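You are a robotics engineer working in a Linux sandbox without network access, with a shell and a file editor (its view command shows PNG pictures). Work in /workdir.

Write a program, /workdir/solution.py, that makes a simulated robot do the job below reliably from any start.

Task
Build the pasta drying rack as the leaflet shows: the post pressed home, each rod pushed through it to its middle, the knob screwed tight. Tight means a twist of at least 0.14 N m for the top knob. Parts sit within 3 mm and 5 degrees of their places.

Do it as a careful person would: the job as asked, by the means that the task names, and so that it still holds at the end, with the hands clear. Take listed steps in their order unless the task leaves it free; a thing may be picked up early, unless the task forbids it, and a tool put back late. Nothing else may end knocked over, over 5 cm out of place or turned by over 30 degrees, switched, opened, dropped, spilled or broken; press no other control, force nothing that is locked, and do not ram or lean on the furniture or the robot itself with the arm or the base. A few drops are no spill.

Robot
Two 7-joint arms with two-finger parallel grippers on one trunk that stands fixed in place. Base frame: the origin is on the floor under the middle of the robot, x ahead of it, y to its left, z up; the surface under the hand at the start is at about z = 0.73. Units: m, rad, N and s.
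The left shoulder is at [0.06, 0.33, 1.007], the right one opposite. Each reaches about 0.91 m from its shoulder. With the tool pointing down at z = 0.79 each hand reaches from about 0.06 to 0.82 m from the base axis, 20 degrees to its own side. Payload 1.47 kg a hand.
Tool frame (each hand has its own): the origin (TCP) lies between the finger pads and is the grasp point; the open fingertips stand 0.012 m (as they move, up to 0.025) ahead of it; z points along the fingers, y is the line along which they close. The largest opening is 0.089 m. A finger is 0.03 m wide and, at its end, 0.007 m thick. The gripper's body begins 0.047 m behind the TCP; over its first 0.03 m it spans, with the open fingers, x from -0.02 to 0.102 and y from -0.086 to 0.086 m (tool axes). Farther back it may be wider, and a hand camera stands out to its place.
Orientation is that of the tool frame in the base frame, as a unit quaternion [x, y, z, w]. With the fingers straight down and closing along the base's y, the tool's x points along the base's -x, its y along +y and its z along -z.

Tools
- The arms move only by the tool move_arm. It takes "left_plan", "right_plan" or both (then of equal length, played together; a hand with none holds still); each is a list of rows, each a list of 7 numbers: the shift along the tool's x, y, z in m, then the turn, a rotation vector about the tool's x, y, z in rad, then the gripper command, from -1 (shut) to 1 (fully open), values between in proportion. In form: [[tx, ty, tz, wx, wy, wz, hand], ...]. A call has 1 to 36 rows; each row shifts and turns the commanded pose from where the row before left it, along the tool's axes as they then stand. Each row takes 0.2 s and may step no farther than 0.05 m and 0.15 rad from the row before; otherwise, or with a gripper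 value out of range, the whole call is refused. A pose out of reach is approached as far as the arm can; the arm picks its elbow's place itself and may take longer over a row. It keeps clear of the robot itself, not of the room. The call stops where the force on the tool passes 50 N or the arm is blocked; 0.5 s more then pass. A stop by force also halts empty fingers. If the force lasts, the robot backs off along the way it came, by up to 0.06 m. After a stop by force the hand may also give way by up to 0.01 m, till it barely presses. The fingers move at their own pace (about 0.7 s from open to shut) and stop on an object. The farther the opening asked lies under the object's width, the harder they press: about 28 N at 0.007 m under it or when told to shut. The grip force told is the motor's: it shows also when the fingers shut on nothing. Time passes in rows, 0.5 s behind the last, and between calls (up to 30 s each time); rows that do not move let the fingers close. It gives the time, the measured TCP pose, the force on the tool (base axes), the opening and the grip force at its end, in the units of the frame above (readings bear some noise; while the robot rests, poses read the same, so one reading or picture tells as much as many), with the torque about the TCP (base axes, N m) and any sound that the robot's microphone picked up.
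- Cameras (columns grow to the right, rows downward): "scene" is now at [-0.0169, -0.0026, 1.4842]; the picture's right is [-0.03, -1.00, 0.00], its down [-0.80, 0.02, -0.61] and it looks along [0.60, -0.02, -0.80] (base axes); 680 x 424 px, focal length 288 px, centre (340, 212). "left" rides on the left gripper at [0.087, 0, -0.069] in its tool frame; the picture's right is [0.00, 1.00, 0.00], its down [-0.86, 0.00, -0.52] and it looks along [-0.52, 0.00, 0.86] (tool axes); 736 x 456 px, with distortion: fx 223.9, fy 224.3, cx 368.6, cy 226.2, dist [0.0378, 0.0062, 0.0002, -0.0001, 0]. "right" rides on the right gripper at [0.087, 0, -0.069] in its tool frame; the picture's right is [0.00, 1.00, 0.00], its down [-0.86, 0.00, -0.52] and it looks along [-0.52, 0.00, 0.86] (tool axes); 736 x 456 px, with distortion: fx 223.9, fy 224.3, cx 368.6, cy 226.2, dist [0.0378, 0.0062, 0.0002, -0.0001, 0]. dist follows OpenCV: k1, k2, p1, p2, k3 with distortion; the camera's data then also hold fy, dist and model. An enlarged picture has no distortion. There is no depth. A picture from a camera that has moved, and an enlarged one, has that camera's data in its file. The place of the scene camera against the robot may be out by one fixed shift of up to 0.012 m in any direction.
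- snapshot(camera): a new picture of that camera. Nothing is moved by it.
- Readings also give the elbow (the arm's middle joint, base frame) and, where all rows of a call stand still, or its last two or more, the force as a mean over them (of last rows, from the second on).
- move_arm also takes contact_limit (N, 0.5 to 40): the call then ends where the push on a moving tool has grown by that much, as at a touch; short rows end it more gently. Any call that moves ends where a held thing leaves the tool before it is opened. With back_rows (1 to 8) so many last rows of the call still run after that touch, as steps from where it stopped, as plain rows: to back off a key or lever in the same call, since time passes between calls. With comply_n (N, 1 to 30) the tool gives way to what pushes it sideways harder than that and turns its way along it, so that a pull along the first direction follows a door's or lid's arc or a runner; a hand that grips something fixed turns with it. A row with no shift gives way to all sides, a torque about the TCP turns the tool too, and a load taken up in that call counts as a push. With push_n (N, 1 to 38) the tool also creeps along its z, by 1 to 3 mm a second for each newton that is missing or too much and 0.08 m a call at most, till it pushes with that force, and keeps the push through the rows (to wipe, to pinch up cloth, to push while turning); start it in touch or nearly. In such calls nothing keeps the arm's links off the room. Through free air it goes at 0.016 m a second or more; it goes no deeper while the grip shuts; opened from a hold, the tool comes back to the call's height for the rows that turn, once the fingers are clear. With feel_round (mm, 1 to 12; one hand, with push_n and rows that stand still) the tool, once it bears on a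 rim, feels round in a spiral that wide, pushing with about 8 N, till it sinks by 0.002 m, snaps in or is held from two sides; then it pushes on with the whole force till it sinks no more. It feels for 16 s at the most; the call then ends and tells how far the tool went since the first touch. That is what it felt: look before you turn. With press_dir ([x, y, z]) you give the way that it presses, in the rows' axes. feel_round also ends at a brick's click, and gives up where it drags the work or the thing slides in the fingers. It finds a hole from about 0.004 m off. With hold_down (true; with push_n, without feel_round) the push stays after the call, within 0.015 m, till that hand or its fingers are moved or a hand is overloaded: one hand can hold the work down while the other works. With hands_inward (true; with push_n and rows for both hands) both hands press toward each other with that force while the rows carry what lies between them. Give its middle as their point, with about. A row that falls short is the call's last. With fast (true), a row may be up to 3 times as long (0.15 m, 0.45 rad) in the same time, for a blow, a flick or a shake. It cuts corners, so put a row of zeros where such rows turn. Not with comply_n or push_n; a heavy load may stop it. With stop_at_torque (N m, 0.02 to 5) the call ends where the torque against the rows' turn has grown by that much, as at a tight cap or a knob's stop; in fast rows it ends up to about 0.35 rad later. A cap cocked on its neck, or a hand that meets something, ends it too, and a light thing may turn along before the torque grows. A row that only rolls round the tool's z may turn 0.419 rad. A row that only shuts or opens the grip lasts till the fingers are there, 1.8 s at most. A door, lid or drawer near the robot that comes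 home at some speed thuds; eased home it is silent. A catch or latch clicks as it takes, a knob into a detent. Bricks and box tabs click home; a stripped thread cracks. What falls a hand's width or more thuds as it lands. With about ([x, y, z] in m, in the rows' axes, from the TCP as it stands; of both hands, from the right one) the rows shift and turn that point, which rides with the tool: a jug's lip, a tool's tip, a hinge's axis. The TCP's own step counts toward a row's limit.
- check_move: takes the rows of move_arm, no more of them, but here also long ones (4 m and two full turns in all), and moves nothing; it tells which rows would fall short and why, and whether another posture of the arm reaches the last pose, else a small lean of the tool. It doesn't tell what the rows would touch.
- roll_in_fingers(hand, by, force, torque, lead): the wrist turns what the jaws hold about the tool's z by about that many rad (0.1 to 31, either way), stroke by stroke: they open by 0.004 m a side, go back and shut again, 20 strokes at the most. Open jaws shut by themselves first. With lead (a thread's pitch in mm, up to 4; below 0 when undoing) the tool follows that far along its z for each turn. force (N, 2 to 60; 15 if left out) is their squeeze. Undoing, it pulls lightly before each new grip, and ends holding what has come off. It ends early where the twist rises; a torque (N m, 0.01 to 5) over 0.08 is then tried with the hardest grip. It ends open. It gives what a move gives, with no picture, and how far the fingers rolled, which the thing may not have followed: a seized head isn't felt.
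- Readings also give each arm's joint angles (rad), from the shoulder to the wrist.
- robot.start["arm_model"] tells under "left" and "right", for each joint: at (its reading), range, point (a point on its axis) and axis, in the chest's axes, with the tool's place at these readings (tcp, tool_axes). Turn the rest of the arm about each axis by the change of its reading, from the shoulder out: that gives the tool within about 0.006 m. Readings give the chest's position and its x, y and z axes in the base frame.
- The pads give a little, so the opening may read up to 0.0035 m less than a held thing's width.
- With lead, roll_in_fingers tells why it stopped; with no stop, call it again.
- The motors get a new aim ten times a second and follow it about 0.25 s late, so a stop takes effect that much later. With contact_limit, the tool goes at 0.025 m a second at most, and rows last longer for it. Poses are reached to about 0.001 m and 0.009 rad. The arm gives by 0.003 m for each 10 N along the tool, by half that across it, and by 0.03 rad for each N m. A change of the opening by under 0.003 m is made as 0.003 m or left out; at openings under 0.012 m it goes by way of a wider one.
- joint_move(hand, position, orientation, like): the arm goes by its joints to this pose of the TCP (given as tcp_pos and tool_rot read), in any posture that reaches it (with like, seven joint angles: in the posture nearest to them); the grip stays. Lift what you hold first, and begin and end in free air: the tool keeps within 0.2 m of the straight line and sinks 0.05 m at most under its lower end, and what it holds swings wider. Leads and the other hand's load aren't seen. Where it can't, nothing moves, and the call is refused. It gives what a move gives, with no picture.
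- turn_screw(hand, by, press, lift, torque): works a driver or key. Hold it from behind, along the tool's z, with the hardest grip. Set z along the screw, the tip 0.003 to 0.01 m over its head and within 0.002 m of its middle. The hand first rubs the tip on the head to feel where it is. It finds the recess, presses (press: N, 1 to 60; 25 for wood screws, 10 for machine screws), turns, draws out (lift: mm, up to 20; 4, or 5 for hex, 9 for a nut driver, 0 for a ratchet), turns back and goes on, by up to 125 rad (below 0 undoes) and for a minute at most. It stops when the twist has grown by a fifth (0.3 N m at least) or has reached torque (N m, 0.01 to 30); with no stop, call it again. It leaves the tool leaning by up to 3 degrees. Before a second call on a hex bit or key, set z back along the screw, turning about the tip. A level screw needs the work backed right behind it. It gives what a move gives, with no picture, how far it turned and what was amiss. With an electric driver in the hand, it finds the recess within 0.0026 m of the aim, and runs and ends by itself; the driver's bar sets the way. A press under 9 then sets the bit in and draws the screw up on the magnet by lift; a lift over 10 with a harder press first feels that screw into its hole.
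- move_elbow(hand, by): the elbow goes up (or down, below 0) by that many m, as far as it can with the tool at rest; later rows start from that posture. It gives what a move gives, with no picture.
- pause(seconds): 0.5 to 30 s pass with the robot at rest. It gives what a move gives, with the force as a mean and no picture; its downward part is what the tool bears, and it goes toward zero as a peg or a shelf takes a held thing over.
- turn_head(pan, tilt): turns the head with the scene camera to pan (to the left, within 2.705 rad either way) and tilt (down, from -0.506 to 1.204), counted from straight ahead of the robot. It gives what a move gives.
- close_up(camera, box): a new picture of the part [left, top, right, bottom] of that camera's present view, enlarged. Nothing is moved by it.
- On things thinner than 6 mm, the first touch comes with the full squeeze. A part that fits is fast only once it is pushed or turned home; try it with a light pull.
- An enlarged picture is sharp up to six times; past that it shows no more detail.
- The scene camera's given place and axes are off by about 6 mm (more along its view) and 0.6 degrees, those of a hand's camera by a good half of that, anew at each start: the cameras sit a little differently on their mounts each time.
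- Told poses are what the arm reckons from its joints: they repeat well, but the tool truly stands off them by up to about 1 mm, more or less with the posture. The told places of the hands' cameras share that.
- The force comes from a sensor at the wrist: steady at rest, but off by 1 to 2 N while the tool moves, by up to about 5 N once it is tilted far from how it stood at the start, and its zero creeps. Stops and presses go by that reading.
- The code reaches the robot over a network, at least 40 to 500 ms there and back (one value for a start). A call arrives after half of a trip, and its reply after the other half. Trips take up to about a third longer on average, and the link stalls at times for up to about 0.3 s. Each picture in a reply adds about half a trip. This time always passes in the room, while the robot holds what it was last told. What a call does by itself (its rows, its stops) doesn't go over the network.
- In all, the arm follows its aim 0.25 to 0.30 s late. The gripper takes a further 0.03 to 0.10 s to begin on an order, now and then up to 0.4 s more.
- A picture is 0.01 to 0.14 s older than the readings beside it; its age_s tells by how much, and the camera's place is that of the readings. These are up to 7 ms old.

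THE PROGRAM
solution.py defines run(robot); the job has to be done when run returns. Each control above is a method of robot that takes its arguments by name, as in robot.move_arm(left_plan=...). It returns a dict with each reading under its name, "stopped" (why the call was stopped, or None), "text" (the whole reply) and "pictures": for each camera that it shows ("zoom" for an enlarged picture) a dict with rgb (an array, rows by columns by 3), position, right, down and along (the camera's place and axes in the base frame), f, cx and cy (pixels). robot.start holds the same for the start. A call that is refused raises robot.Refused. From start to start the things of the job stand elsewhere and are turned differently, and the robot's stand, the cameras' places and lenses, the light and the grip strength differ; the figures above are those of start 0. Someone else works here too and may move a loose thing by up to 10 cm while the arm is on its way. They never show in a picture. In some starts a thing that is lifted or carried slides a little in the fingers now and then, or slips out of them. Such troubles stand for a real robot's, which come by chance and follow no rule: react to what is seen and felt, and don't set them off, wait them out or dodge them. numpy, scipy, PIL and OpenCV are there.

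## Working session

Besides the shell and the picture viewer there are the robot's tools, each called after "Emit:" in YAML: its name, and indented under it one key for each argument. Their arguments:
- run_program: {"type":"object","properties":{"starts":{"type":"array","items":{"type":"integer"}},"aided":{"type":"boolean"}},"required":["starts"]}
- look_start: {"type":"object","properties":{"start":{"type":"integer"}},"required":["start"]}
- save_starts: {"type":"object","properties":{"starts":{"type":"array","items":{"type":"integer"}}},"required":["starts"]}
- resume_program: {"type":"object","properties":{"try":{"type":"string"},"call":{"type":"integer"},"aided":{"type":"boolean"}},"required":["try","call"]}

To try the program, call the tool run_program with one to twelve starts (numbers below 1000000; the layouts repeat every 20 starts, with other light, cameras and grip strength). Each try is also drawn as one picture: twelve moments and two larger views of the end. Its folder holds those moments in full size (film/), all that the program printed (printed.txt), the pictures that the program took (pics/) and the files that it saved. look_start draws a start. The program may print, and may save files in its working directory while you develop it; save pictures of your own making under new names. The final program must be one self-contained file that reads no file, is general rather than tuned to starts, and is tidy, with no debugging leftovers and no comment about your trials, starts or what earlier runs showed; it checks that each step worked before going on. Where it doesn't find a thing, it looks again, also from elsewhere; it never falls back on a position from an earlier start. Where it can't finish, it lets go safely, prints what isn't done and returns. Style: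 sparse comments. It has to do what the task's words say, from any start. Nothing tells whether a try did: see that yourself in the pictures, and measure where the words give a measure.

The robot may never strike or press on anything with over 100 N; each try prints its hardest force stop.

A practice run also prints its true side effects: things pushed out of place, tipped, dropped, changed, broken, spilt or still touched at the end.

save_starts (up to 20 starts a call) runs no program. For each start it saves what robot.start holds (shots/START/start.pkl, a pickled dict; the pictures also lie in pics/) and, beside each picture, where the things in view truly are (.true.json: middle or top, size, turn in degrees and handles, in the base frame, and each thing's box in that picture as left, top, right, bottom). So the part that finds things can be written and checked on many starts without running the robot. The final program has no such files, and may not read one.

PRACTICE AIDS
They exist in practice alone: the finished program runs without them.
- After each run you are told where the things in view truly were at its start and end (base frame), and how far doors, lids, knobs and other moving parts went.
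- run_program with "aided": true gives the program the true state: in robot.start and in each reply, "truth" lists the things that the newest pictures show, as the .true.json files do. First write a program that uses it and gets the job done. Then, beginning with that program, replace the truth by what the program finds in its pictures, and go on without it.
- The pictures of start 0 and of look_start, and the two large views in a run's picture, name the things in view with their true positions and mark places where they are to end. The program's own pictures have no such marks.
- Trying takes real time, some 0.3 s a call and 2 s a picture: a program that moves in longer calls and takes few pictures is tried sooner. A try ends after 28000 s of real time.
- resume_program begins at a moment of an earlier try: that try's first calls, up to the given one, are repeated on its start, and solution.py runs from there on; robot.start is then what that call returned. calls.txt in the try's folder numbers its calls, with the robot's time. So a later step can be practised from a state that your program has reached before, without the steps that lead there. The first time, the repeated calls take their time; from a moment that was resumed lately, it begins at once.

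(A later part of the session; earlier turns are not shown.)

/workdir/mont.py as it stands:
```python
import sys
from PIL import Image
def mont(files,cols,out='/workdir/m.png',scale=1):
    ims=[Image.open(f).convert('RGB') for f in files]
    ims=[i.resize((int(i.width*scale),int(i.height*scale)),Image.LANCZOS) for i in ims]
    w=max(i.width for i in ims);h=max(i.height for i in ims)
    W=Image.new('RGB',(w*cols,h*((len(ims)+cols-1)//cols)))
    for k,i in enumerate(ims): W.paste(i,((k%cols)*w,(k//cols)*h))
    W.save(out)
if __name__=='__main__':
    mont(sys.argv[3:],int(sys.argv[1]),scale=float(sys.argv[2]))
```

View /workdir/m.png

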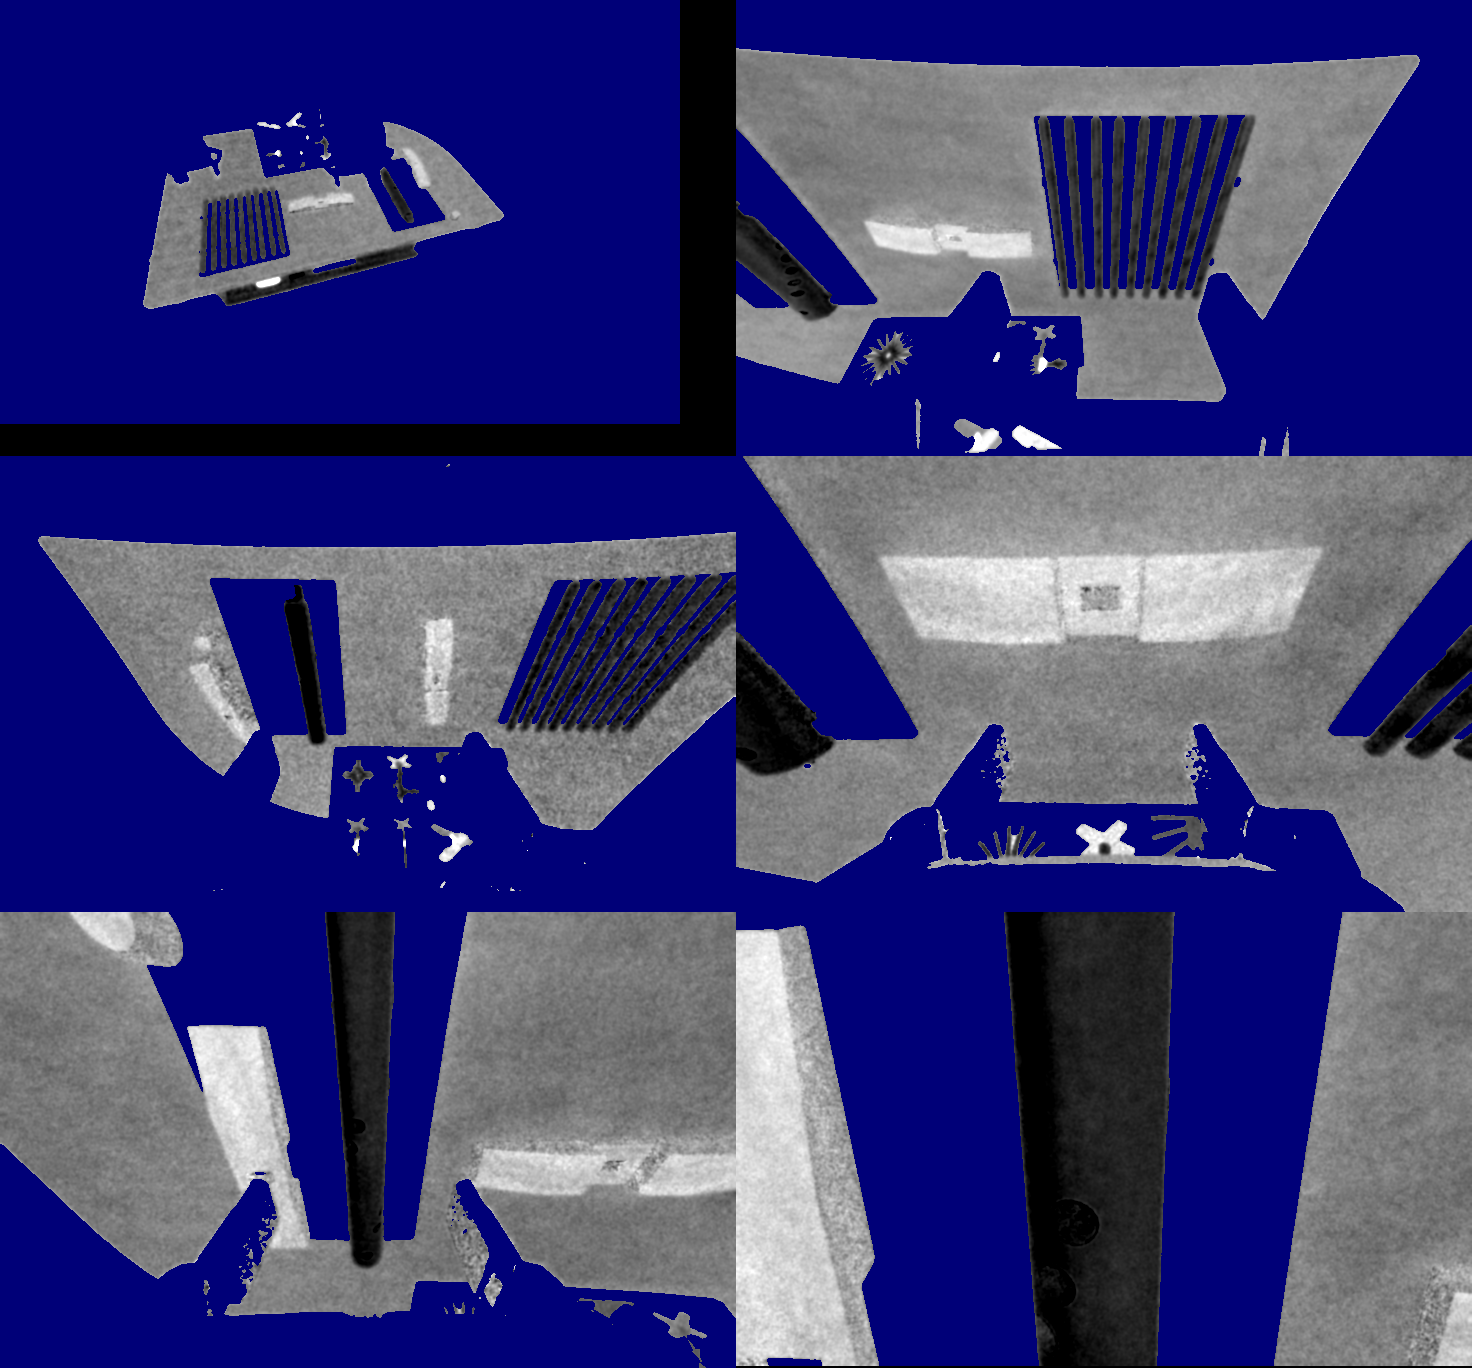

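```bash
cd /workdir; cat > dev/t2.py <<'EOF'
from lib0 import *
np.set_printoptions(precision=4,suppress=True,linewidth=200)
L=lambda n:pickle.load(open(f'/workdir/runs/003_start7/{n}.pkl','rb'))
def ray(p,u,v): 
    d=p['along']+p['right']*(u-p['cx'])/p['f']+p['down']*(v-p['cy'])/p['f'];return d/np.linalg.norm(d)
def plane(p,u,v,z):
    d=ray(p,u,v);return p['position']+d*(z-p['position'][2])/d[2]
def axis(p,l,r,r0=0.018):
    a,b=ray(p,*l),ray(p,*r);ex=np.array([1.,0,0])
    a2,b2=a[1:]/np.linalg.norm(a[1:]),b[1:]/np.linalg.norm(b[1:])
    m=(a2+b2);m/=np.linalg.norm(m);s=np.linalg.norm(a2-b2)/2
    return p['position'][1:]+m*r0/s
def cyl(p,u,v,c,r=0.018):
    d=ray(p,u,v);o=p['position'][1:]-c;A=d[1:]@d[1:];B=o@d[1:];C=o@o-r*r
    t=(-B-np.sqrt(max(B*B-A*C,0)))/A;X=p['position']+t*d
    return X[0],np.degrees(np.arctan2(X[1]-c[0],X[2]-c[1]))
p=L('postz0');c=axis(p,(297,400),(423,400));print(c)
print('shoulder',cyl(p,358,305,c))
for uv in[(313,177),(397,179),(303,190),(407,192),(308,283),(402,285)]:print(plane(p,*uv,c[1]+0.008))
p=L('postz1');c=axis(p,(282,230),(429,230));print(c)
for uv in[(338,311),(321,372),(310,422),(314,308),(363,313),(338,288),(338,334)]:print(cyl(p,*uv,c))
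print('cradle',plane(p,265,169,0.758),plane(p,265,215,0.758))
p=L('postz2');c=axis(p,(289,230),(429,230));print(c)
for uv in[(286,30),(281,120),(427,200),(417,281),(402,357)]:print(cyl(p,*uv,c))
p=L('postz3');c=axis(p,(281,130),(433,130));print(c)
for uv in[(412,20),(362,213),(334,213),(390,213),(362,186),(362,240),(359,297)]:print(cyl(p,*uv,c))
print('stud',plane(p,359,316,c[1]+0.003),plane(p,349,305,c[1]),plane(p,371,305,c[1]))
p=L('footz0')
for uv in[(183,66),(505,58),(208,370),(493,370),(262,171),(430,169),(267,278),(429,278)]:print(plane(p,*uv,0.745))
for uv in[(147,66),(526,54),(192,402),(512,399)]:print(plane(p,*uv,0.76))
EOF
cd dev; python3 t2.py
```

```text
[-0.3305  0.7624]
shoulder (np.float64(0.3357325852785481), np.float64(0.3045107742872415))
[ 0.3084 -0.3404  0.7704]
[ 0.3089 -0.3214  0.7704]
[ 0.3114 -0.3428  0.7704]
[ 0.3119 -0.3191  0.7704]
[ 0.3349 -0.3428  0.7704]
[ 0.3354 -0.3197  0.7704]
[-0.3311  0.7622]
(np.float64(0.4572325091012103), np.float64(-12.737811012254785))
(np.float64(0.47549612045683354), np.float64(-29.26939028531093))
(np.float64(0.4933587836311528), np.float64(-44.628477079916365))
(np.float64(0.45772361802176564), np.float64(-32.98062581799535))
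(np.float64(0.45758546536244554), np.float64(6.03860592982922))
(np.float64(0.45123882063512954), np.float64(-12.208724842854124))
(np.float64(0.46347239098666193), np.float64(-13.290044784764603))
cradle [ 0.43   -0.3529  0.758 ] [ 0.4416 -0.3538  0.758 ]
[-0.3302  0.7549]
(np.float64(0.4989092891990824), np.float64(-56.772678156664384))
(np.float64(0.5189432999888369), np.float64(-82.73445201039023))
(np.float64(0.5363970419655827), np.float64(66.68259255045817))
(np.float64(0.5565256674851619), np.float64(55.238331082290166))
(np.float64(0.5770162162974929), np.float64(39.644379156521566))
[-0.3305  0.7554]
(np.float64(0.5764174692271544), np.float64(39.39817950835254))
(np.float64(0.615525679985515), np.float64(3.7424798485686153))
(np.float64(0.6157822337387515), np.float64(-16.796159815836678))
(np.float64(0.6161305577419914), np.float64(24.892277149533488))
(np.float64(0.6092798026778172), np.float64(3.839710795188542))
(np.float64(0.6220478318014573), np.float64(3.640958784250227))
(np.float64(0.6367947915072557), np.float64(1.0918052539301417))
stud [ 0.6502 -0.3304  0.7584] [ 0.6484 -0.3331  0.7554] [ 0.6484 -0.3271  0.7554]
[ 0.4995 -0.1215  0.745 ]
[ 0.4983 -0.0775  0.745 ]
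[ 0.5425 -0.1215  0.745 ]
[ 0.5422 -0.0757  0.745 ]
[ 0.5128 -0.1113  0.745 ]
[ 0.5124 -0.0871  0.745 ]
[ 0.5279 -0.1113  0.745 ]
[ 0.5278 -0.0866  0.745 ]
[ 0.4989 -0.1233  0.76  ]
[ 0.4974 -0.0769  0.76  ]
[ 0.5423 -0.1217  0.76  ]
[ 0.5415 -0.0747  0.76  ]
```

```bash
cd /workdir; cat > dev/p1_base.py <<'EOF'
"""Builds the pasta drying rack: feet, post, nine rods, knob."""
import cv2
import numpy as np
from numpy.linalg import inv, norm
from scipy.spatial.transform import Rotation

PI = np.pi
EX, EY, EZ = np.eye(3)
MM = 0.001
DEG = PI / 180
FULL_OPENING = 0.089


class Trouble(Exception):
    """A step didn't work out."""


def unit(v):
    v = np.asarray(v, float)
    return v / np.maximum(norm(v, axis=-1, keepdims=True), 1e-12)


def rot(w):
    return Rotation.from_rotvec(np.asarray(w, float)).as_matrix()


def rotvec(R):
    return Rotation.from_matrix(R).as_rotvec()


def pose(p=(0, 0, 0), R=None):
    T = np.eye(4)
    T[:3, 3] = p
    if R is not None:
        T[:3, :3] = R
    return T


def spin(w):
    return pose(R=rot(w))


def carry(T, X):
    return np.asarray(X, float) @ T[:3, :3].T + T[:3, 3]


def wrap(a, period=2 * PI):
    return (a + period / 2) % period - period / 2


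def heading(v):
    return np.arctan2(v[1], v[0])


def toward(a):
    return np.stack([np.cos(a), np.sin(a), 0 * np.asarray(a)], -1)


def down(azimuth, lean=0.0):
    """Fingers down with the camera toward azimuth; lean tips the wrist to the camera's side."""
    return rot(EZ * azimuth) @ rot(EY * lean) @ np.diag([1.0, -1.0, -1.0])


def between(a, b):
    """The least rotation vector that takes direction a to b."""
    axis = np.cross(a, b)
    return unit(axis) * np.arctan2(norm(axis), np.dot(a, b))


def camera_pose(pic):
    axes = np.column_stack([pic["right"], pic["down"], pic["along"]])
    return pose(pic["position"], Rotation.from_matrix(axes).as_matrix())


EOF
cat > dev/p3_arm.py <<'EOF'
class Arm:
    """One arm: keeps the commanded pose and turns goals into rows."""

    def __init__(self, robot, side):
        self.robot, self.side = robot, side
        model = robot.start["arm_model"][side]
        self.shoulder = np.add(model["point"][0], robot.start["chest position"])
        self.roll_sign = np.sign(np.dot(model["axis"][6], model["tool_axes"][2]))
        self.read(robot.start)
        self.aim = self.tcp.copy()
        self.width = FULL_OPENING

    def read(self, reply):
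        self.reply = reply
        get = lambda name: reply[f"{self.side}_{name}"]
        self.tcp = pose(get("tcp_pos"), Rotation.from_quat(get("tool_rot")).as_matrix())
        self.force = np.array(reply.get(f"{self.side}_mean force", get("contact_force")))
        self.torque = np.array(get("wrist_torque"))
        self.opening = get("opening")
        self.joints = np.array(get("joint angles"))

    def outward(self, p):
        return heading(np.asarray(p) - self.shoulder)

    def row(self, shift=(0, 0, 0), turn=(0, 0, 0)):
        hand = np.clip(2 * self.width / FULL_OPENING - 1, -1, 1)
        return [float(v) for v in (*shift, *turn, hand)]

    def path(self, A, B, step, turn):
        """Poses from A to B; the wrist rolls the way that keeps it off its limit."""
        swing = between(A[:3, 2], B[:3, 2])
        roll = heading((rot(swing) @ A[:3, :3]).T @ B[:3, 0])
        if abs(roll) > 1.2:
            sweep = wrap(self.outward(B[:3, 3]) - self.outward(self.tcp[:3, 3]))
            done = heading((rot(between(self.tcp[:3, 2], A[:3, 2])) @ self.tcp[:3, :3]).T @ A[:3, 0])
            wrist = self.joints[6] * self.roll_sign + done + sweep
            roll = min(roll + np.array([0, 2 * PI, -2 * PI]), key=lambda r: abs(wrist + r) + 0.1 * abs(r))
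        shift = B[:3, 3] - A[:3, 3]
        n = int(max(1, np.ceil(norm(shift) / step), np.ceil(np.hypot(norm(swing), roll) / turn)))
        return [pose(A[:3, 3] + shift * s, rot(swing * s) @ A[:3, :3] @ rot(EZ * roll * s))
                for s in np.arange(1, n + 1) / n]

    def play(self, poses, rest=0, **options):
        """Runs through poses; gives why it stopped, or None."""
        poses = list(poses) + [poses[-1]] * rest
        for first in range(0, len(poses), 36):
            rows = []
            for T in poses[first:first + 36]:
                step = inv(self.aim) @ T
                rows.append(self.row(step[:3, 3], rotvec(step[:3, :3])))
                self.aim = T
            self.read(self.robot.move_arm(**{f"{self.side}_plan": rows}, **options))
            if self.reply["stopped"]:
                self.aim = self.tcp.copy()
                return self.reply["stopped"]
        return None

    def move(self, *goals, step=0.04, turn=0.14, **options):
        poses, A = [], self.aim
        for B in goals:
            poses += self.path(A, B, step, turn)
            A = B
        return self.play(poses, **options)

    def miss(self, T):
        D = inv(T) @ self.tcp
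        return norm(D[:3, 3]), norm(rotvec(D[:3, :3]))

    def go(self, *goals, **options):
        """A move through free air that has to arrive."""
        stopped = self.move(*goals, **options)
        for _ in range(2):
            far, off = self.miss(goals[-1])
            if stopped or (far < 2 * MM and off < 0.015):
                break
            self.aim = self.tcp.copy()
            stopped = self.move(goals[-1], **options)
        far, off = self.miss(goals[-1])
        if far > 5 * MM or off > 0.04:
            self.aim = self.tcp.copy()
            raise Trouble(f"the {self.side} hand fell short by {far:.3f} m ({stopped or 'out of reach'})")

    def shifted(self, v):
        return pose(v) @ self.aim

    def grip(self, width):
        self.width = width
        self.play([self.aim])
        return self.opening

    def rest(self, seconds=0.5):
        self.read(self.robot.pause(seconds=seconds))
        return self.force


EOF
cat > dev/dbg0.py <<'EOF'

import pickle as _pk, time as _time
from PIL import Image as _Image
np.set_printoptions(precision=4, suppress=True, linewidth=200)
_LOG = None
def log(*a):
    global _LOG
    if _LOG is None: _LOG = open('log.txt', 'w')
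    print(*a, file=_LOG); _LOG.flush()
class Spy:
    def __init__(s, r): s.r = r; s.start = r.start; s.Refused = r.Refused; s.n = 0; s.last = r.start; s.npic = 0; s.truth = r.start.get('truth')
    def __getattr__(s, name):
        f = getattr(s.r, name)
        def call(**kw):
            s.n += 1
            try: r = f(**kw)
            except s.r.Refused as e:
                log(f'#{s.n} {name} REFUSED {e}'); raise
            if r.get('truth'): s.truth = r['truth']
            if name in ('snapshot', 'close_up'):
                s.npic += 1
                log(f"#{s.n} pic{s.npic} {kw['camera']}")
            elif name == 'check_move':
                log(f'#{s.n} check', r['text'])
            else:
                s.last = r
                hs = [h for h in ('left', 'right') if h + '_plan' in kw or kw.get('hand') == h] or ['left', 'right']
                known = ('tcp_pos','tool_rot','contact_force','mean force','wrist_torque','opening','finger_force','joint angles','elbow','chest ','head pan','joints allow')
                extra = [l for l in r['text'].split('\n') if not any(k in l.split(':')[0] for k in known) and not l.startswith('t:')]
                for h in hs:
                    o = {k: v for k, v in kw.items() if not k.endswith('_plan')}
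                    log(f"#{s.n} t={r['t']} {name if name != 'move_arm' else ''} {h[0].upper()} n={len(kw.get(h + '_plan', []))} {o or ''} p={r[h + '_tcp_pos']} F={r.get(h + '_mean force', r[h + '_contact_force'])} T={r[h + '_wrist_torque']} op={r[h + '_opening']}/{r[h + '_finger_force']} q={[round(v, 1) for v in r[h + '_joint angles']]} {extra or ''}")
            return r
        return call
EOF
cat dev/p1_base.py dev/p3_arm.py dev/dbg0.py > solution.py; cat >> solution.py <<'EOF'
def run(robot):
    robot=Spy(robot)
    tr={t['name']:np.array(t['centre']) for t in robot.start['truth']}
    A={h:Arm(robot,h) for h in('left','right')}
    M={h:inv(A[h].tcp)@camera_pose(robot.start['pictures'][h]) for h in A}
    pics=[]
    def view(h,tag,X,az,lean,d,size):
        R=down(az,lean); dirn=R@np.array([-np.sin(0.26),0,np.cos(0.26)])
        cam=np.array(X)-d*dirn
        T=pose(cam-R@M[h][:3,3],R)
        try: A[h].go(T)
        except Trouble as e: log('trouble',e)
        c=carry(inv(A[h].tcp@M[h]),X);u=368.6+224*c[0]/c[2];v=226+224*c[1]/c[2];w=min(736,max(123,224*size/c[2]));hh=w*456/736
        l=np.clip(u-w/2,0,736-w);t=np.clip(v-hh/2,0,456-hh)
        p=robot.close_up(camera=h,box=[float(l),float(t),float(l+w),float(t+hh)])['pictures']['zoom']
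        p=dict(p);p['cam']=h;p['tag']=tag;pics.append(p)
    F=tr['lower rack foot'];P=tr['drilled post']
    for az,lean in[(2.4,0),(1.57,0),(1.57,-0.5),(0.8,0.3),(0,0),(0,-0.5),(-0.8,0),(-1.57,0.3)]:
        view('right','foot',F,az,lean,0.2,0.3 if abs(np.sin(az))<0.3 else 0.4)
    for dx in(-0.12,0.0,0.1):
        for az,lean in[(-1.57,0.5),(-1.57,-0.3),(1.57,0.6)] if dx!=0 else [(1.57,0.6),(1.57,-0.3),(-1.57,0.6)]:
            if dx==0.1 and az>0 and lean>0: A['right'].go(pose(P+[0,0,0.15],down(0)))
            view('right','post',P+[dx,0,0],az,lean,0.19,0.2)
        if dx==-0.12: pass
    view('right','post',P+[0.15,0,0],0,0.25,0.15,0.12)
    view('right','cross',tr['notched cross foot'],1.57,0.5,0.2,0.32)
    view('right','cross',tr['notched cross foot'],-1.57,0.5,0.2,0.32)
    view('right','knob',tr['top knob'],0,0.5,0.16,0.1)
    view('right','knob',tr['top knob'],-1.5,0.5,0.16,0.1)
    A['right'].go(pose([0.45,-0.4,1.0],down(0)))
    for az,lean in[(-2.4,0),(-1.57,0),(-1.57,-0.5),(-0.8,0.3),(0,0),(0,-0.5),(0.8,0),(1.57,0.3)]:
        view('left','foot',F,az,lean,0.2,0.3 if abs(np.sin(az))<0.3 else 0.4)
    A['left'].go(pose([0.45,0.4,1.0],down(0)))
    _pk.dump((pics,M),open('views.pkl','wb'))
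EOF
```

```text
(no output)
```

Emit:
run_program:
  starts: [7]
  aided: true

```text
start 7: the program ran to its end; ended at 96 s after 63 calls; force stops 0; side effects: none; picture: runs/005_start7/film.png
truly, at the start (base frame, m): lower rack foot middle [0.52, -0.096, 0.745], turned -89.0 degrees; notched cross foot middle [0.516, -0.421, 0.753], turned -90.0 degrees; drying rod middle [0.49, 0.364, 0.754], turned 0.0 degrees; drying rod middle [0.49, 0.334, 0.754], turned 0.0 degrees; drying rod middle [0.49, 0.304, 0.754], turned 0.0 degrees; drying rod middle [0.49, 0.274, 0.754], turned 0.0 degrees; drying rod middle [0.49, 0.244, 0.754], turned 0.0 degrees; drying rod middle [0.49, 0.214, 0.754], turned 0.0 degrees; drying rod middle [0.49, 0.186, 0.754], turned 0.0 degrees; drying rod middle [0.49, 0.154, 0.754], turned 0.0 degrees; drying rod middle [0.49, 0.124, 0.754], turned 0.0 degrees; drilled post middle [0.479, -0.328, 0.762], turned -90.0 degrees; top knob middle [0.349, -0.452, 0.753], turned -105.0 degrees; post board middle [0.476, -0.366, 0.744], turned -90.0 degrees; rod board middle [0.49, 0.245, 0.741], turned -90.0 degrees; pasta rack leaflet middle [0.854, -0.044, 0.863], turned -91.0 degrees
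truly, at the end (base frame, m): lower rack foot middle [0.52, -0.096, 0.745], turned -89.0 degrees; notched cross foot middle [0.516, -0.421, 0.753], turned -90.0 degrees; drying rod middle [0.49, 0.364, 0.754], turned 0.0 degrees; drying rod middle [0.49, 0.334, 0.754], turned 0.0 degrees; drying rod middle [0.49, 0.304, 0.754], turned 0.0 degrees; drying rod middle [0.49, 0.274, 0.754], turned 0.0 degrees; drying rod middle [0.49, 0.244, 0.754], turned 0.0 degrees; drying rod middle [0.49, 0.214, 0.754], turned 0.0 degrees; drying rod middle [0.49, 0.186, 0.754], turned 0.0 degrees; drying rod middle [0.49, 0.154, 0.754], turned 0.0 degrees; drying rod middle [0.49, 0.124, 0.754], turned 0.0 degrees; drilled post middle [0.479, -0.328, 0.762], turned -90.0 degrees; top knob middle [0.349, -0.452, 0.753], turned -105.0 degrees; post board middle [0.476, -0.366, 0.744], turned -90.0 degrees; rod board middle [0.49, 0.245, 0.741], turned -90.0 degrees
```

```bash
cd /workdir/runs/005*; grep -v pic log.txt | cut -c1-260 | sed 's/F=.*op=/op=/' ; python3 ../../mont.py 3 0.7 pics/009* pics/01[0-9]*png pics/02[0-1]*png 2>/dev/null || python3 ../../mont.py 3 0.7 pics/009*png pics/01[0-9]*png pics/02[0-2]*png
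```

```text
#1 t=1.8  R n=6  p=[0.5461, -0.1198, 0.8697] op=0.0888/0.0 q=[-0.6, 0.8, 1.3, 1.9, -0.8, 1.2, -1.5] 
#3 t=4.0  R n=6  p=[0.5195, -0.1318, 0.8701] op=0.0888/0.0 q=[-0.7, 0.6, 1.2, 2.0, -0.6, 1.0, -0.7] 
#5 t=5.8  R n=4  p=[0.5199, -0.1867, 0.8382] op=0.0888/0.1 q=[-1.2, 0.9, 1.4, 2.2, -0.6, 0.7, -1.1] 
#7 t=8.5  R n=8  p=[0.5214, -0.0934, 0.8753] op=0.0888/0.1 q=[-0.2, 0.7, 0.9, 1.6, -0.5, 1.4, 0.1] 
#9 t=10.9  R n=7  p=[0.4836, -0.0961, 0.8697] op=0.0888/0.0 q=[-0.4, 0.3, 0.9, 2.1, -0.3, 0.9, 0.7] 
#11 t=12.6  R n=4  p=[0.428, -0.0959, 0.8386] op=0.0888/0.0 q=[-0.4, -0.0, 1.0, 2.6, -1.0, 0.3, 1.5] 
#13 t=14.9  R n=7  p=[0.4946, -0.0702, 0.8701] op=0.0888/0.1 q=[-0.3, 0.4, 0.9, 2.0, -0.4, 0.9, 1.6] 
#15 t=17.1  R n=6  p=[0.5199, -0.099, 0.8752] op=0.0888/0.0 q=[-0.5, 0.3, 0.9, 2.1, 0.0, 0.7, 1.9] 
#17 t=19.7  R n=8  p=[0.3586, -0.3497, 0.8812] op=0.0888/0.0 q=[-1.0, -0.4, 0.6, 2.6, 0.7, 1.2, 0.7] 
#19 t=21.9  R n=6  p=[0.3592, -0.2576, 0.8605] op=0.0888/0.1 q=[-0.8, -0.8, 1.2, 2.6, 0.6, 1.0, 1.5] 
#21 t=27.4  R n=23  p=[0.3588, -0.2941, 0.8789] op=0.0888/0.0 q=[-0.4, -0.4, 0.9, 2.6, -0.3, 1.0, -1.0] 
#23 t=29.7  R n=3  p=[0.4782, -0.294, 0.8788] op=0.0888/0.1 q=[-0.6, 0.2, 0.9, 2.2, -0.8, 1.2, -0.7] 
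#25 t=32.8  R n=7  p=[0.4784, -0.3986, 0.8612] op=0.0888/0.1 q=[-0.9, 0.1, 0.6, 2.3, 0.3, 0.9, -2.1] 
#27 t=38.3  R n=23  p=[0.4793, -0.3613, 0.8787] op=0.0888/0.1 q=[-0.9, 0.1, 0.5, 2.2, 0.6, 1.1, 0.9] 
#29 t=40.6  R n=3  p=[0.5788, -0.351, 0.8821] op=0.0888/0.0 q=[-0.7, 0.4, 0.5, 1.9, 0.4, 1.0, 1.2] 
#31 t=43.0  R n=6  p=[0.5783, -0.2584, 0.8617] op=0.0888/0.0 q=[-0.1, 0.4, 0.4, 1.9, -0.5, 1.0, 2.1] 
#33 t=47.1  R n=12  p=[0.4789, -0.3287, 0.9124] op=0.0888/0.0 q=[-0.4, -0.1, 0.4, 2.3, 0.1, 0.9, -0.0] 
#34 t=50.4  R n=13  p=[0.5796, -0.2948, 0.879] op=0.0888/0.1 q=[-0.2, 0.5, 0.6, 1.8, -0.8, 1.3, -0.8] 
#36 t=53.9  R n=12  p=[0.6018, -0.3282, 0.8486] op=0.0888/0.0 q=[-0.3, 0.6, 0.4, 1.6, -0.2, 1.3, 0.2] 
#38 t=57.2  R n=12  p=[0.516, -0.393, 0.8794] op=0.0888/0.1 q=[-0.5, 0.1, 0.5, 2.2, -0.7, 1.0, -1.1] 
#40 t=62.9  R n=24  p=[0.5171, -0.4509, 0.8796] op=0.0888/0.0 q=[-0.7, 0.3, 0.3, 2.0, 0.4, 1.1, 0.9] 
#42 t=66.2  R n=12  p=[0.3512, -0.453, 0.8511] op=0.0888/0.1 q=[-0.6, 0.1, 0.3, 2.3, -0.2, 1.3, -0.2] 
#44 t=69.3  R n=11  p=[0.35, -0.4542, 0.851] op=0.0888/0.1 q=[-0.8, -0.1, 0.1, 2.5, 0.4, 1.1, 0.6] 
#46 t=72.7  R n=12  p=[0.4504, -0.4008, 1.0004] op=0.0888/0.1 q=[-0.6, -0.3, 0.3, 2.2, 0.1, 1.2, -0.3] 
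#47 t=75.9  L n=9  p=[0.5471, -0.0715, 0.87] op=0.0888/0.1 q=[0.8, 0.6, -0.1, 1.4, 0.1, 1.1, -1.8] 
#49 t=78.8  L n=6  p=[0.5208, -0.06, 0.8684] op=0.0888/0.1 q=[0.9, 0.6, -0.3, 1.6, 0.2, 1.0, -1.0] 
#51 t=80.9  L n=4  p=[0.52, -0.0051, 0.836] op=0.0888/0.0 q=[0.6, 0.4, -0.1, 2.0, 0.8, 0.6, -1.7] 
#53 t=83.6  L n=8  p=[0.522, -0.0976, 0.8722] op=0.0888/0.1 q=[0.9, 1.1, -0.3, 0.7, 0.2, 1.7, -0.1] 
#55 t=86.1  L n=7  p=[0.485, -0.096, 0.8678] op=0.0888/0.0 q=[1.2, 0.6, -0.5, 1.6, 0.3, 1.0, 0.6] 
#57 t=88.0  L n=4  p=[0.4304, -0.0962, 0.8361] op=0.0888/0.1 q=[1.8, 0.5, -0.9, 2.1, -0.0, 0.4, 1.1] 
#59 t=90.3  L n=7  p=[0.4964, -0.1218, 0.868] op=0.0888/0.0 q=[1.3, 0.7, -0.6, 1.4, 0.5, 1.1, 1.3] 
#61 t=92.4  L n=6  p=[0.5212, -0.0931, 0.8735] op=0.0888/0.0 q=[1.3, 0.6, -0.7, 1.7, 0.8, 0.9, 1.8] 
#63 t=96.0  L n=13  p=[0.4488, 0.4006, 0.9993] op=0.0888/0.0 q=[1.0, -0.6, -1.0, 2.2, -0.5, 1.3, 0.3] 
```

View /workdir/m.png

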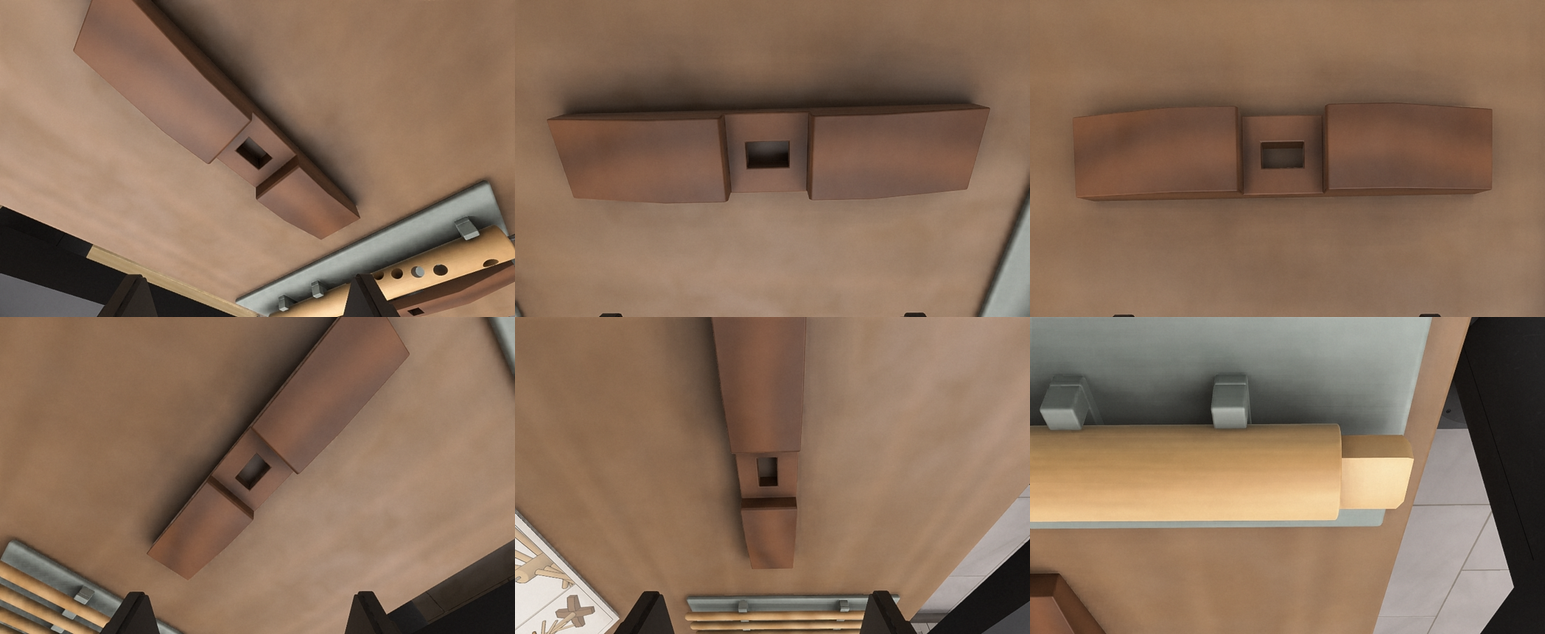

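```bash
cd /workdir/runs/005*; python3 - <<'EOF'
import pickle
from PIL import Image
pics,M=pickle.load(open('views.pkl','rb'))
sel=[10,11,13,15,16,17,18,20]
W=Image.new('RGB',(736*2,456*4))
for k,i in enumerate(sel): W.paste(Image.fromarray(pics[i]['rgb']),((k%2)*736,(k//2)*456))
W.resize((1250,1549),Image.LANCZOS).save('/workdir/m.png')
print([(i,p['tag']) for i,p in enumerate(pics)])
EOF
```

```text
[(0, 'foot'), (1, 'foot'), (2, 'foot'), (3, 'foot'), (4, 'foot'), (5, 'foot'), (6, 'foot'), (7, 'foot'), (8, 'post'), (9, 'post'), (10, 'post'), (11, 'post'), (12, 'post'), (13, 'post'), (14, 'post'), (15, 'post'), (16, 'post'), (17, 'post'), (18, 'cross'), (19, 'cross'), (20, 'knob'), (21, 'knob'), (22, 'foot'), (23, 'foot'), (24, 'foot'), (25, 'foot'), (26, 'foot'), (27, 'foot'), (28, 'foot'), (29, 'foot')]
```

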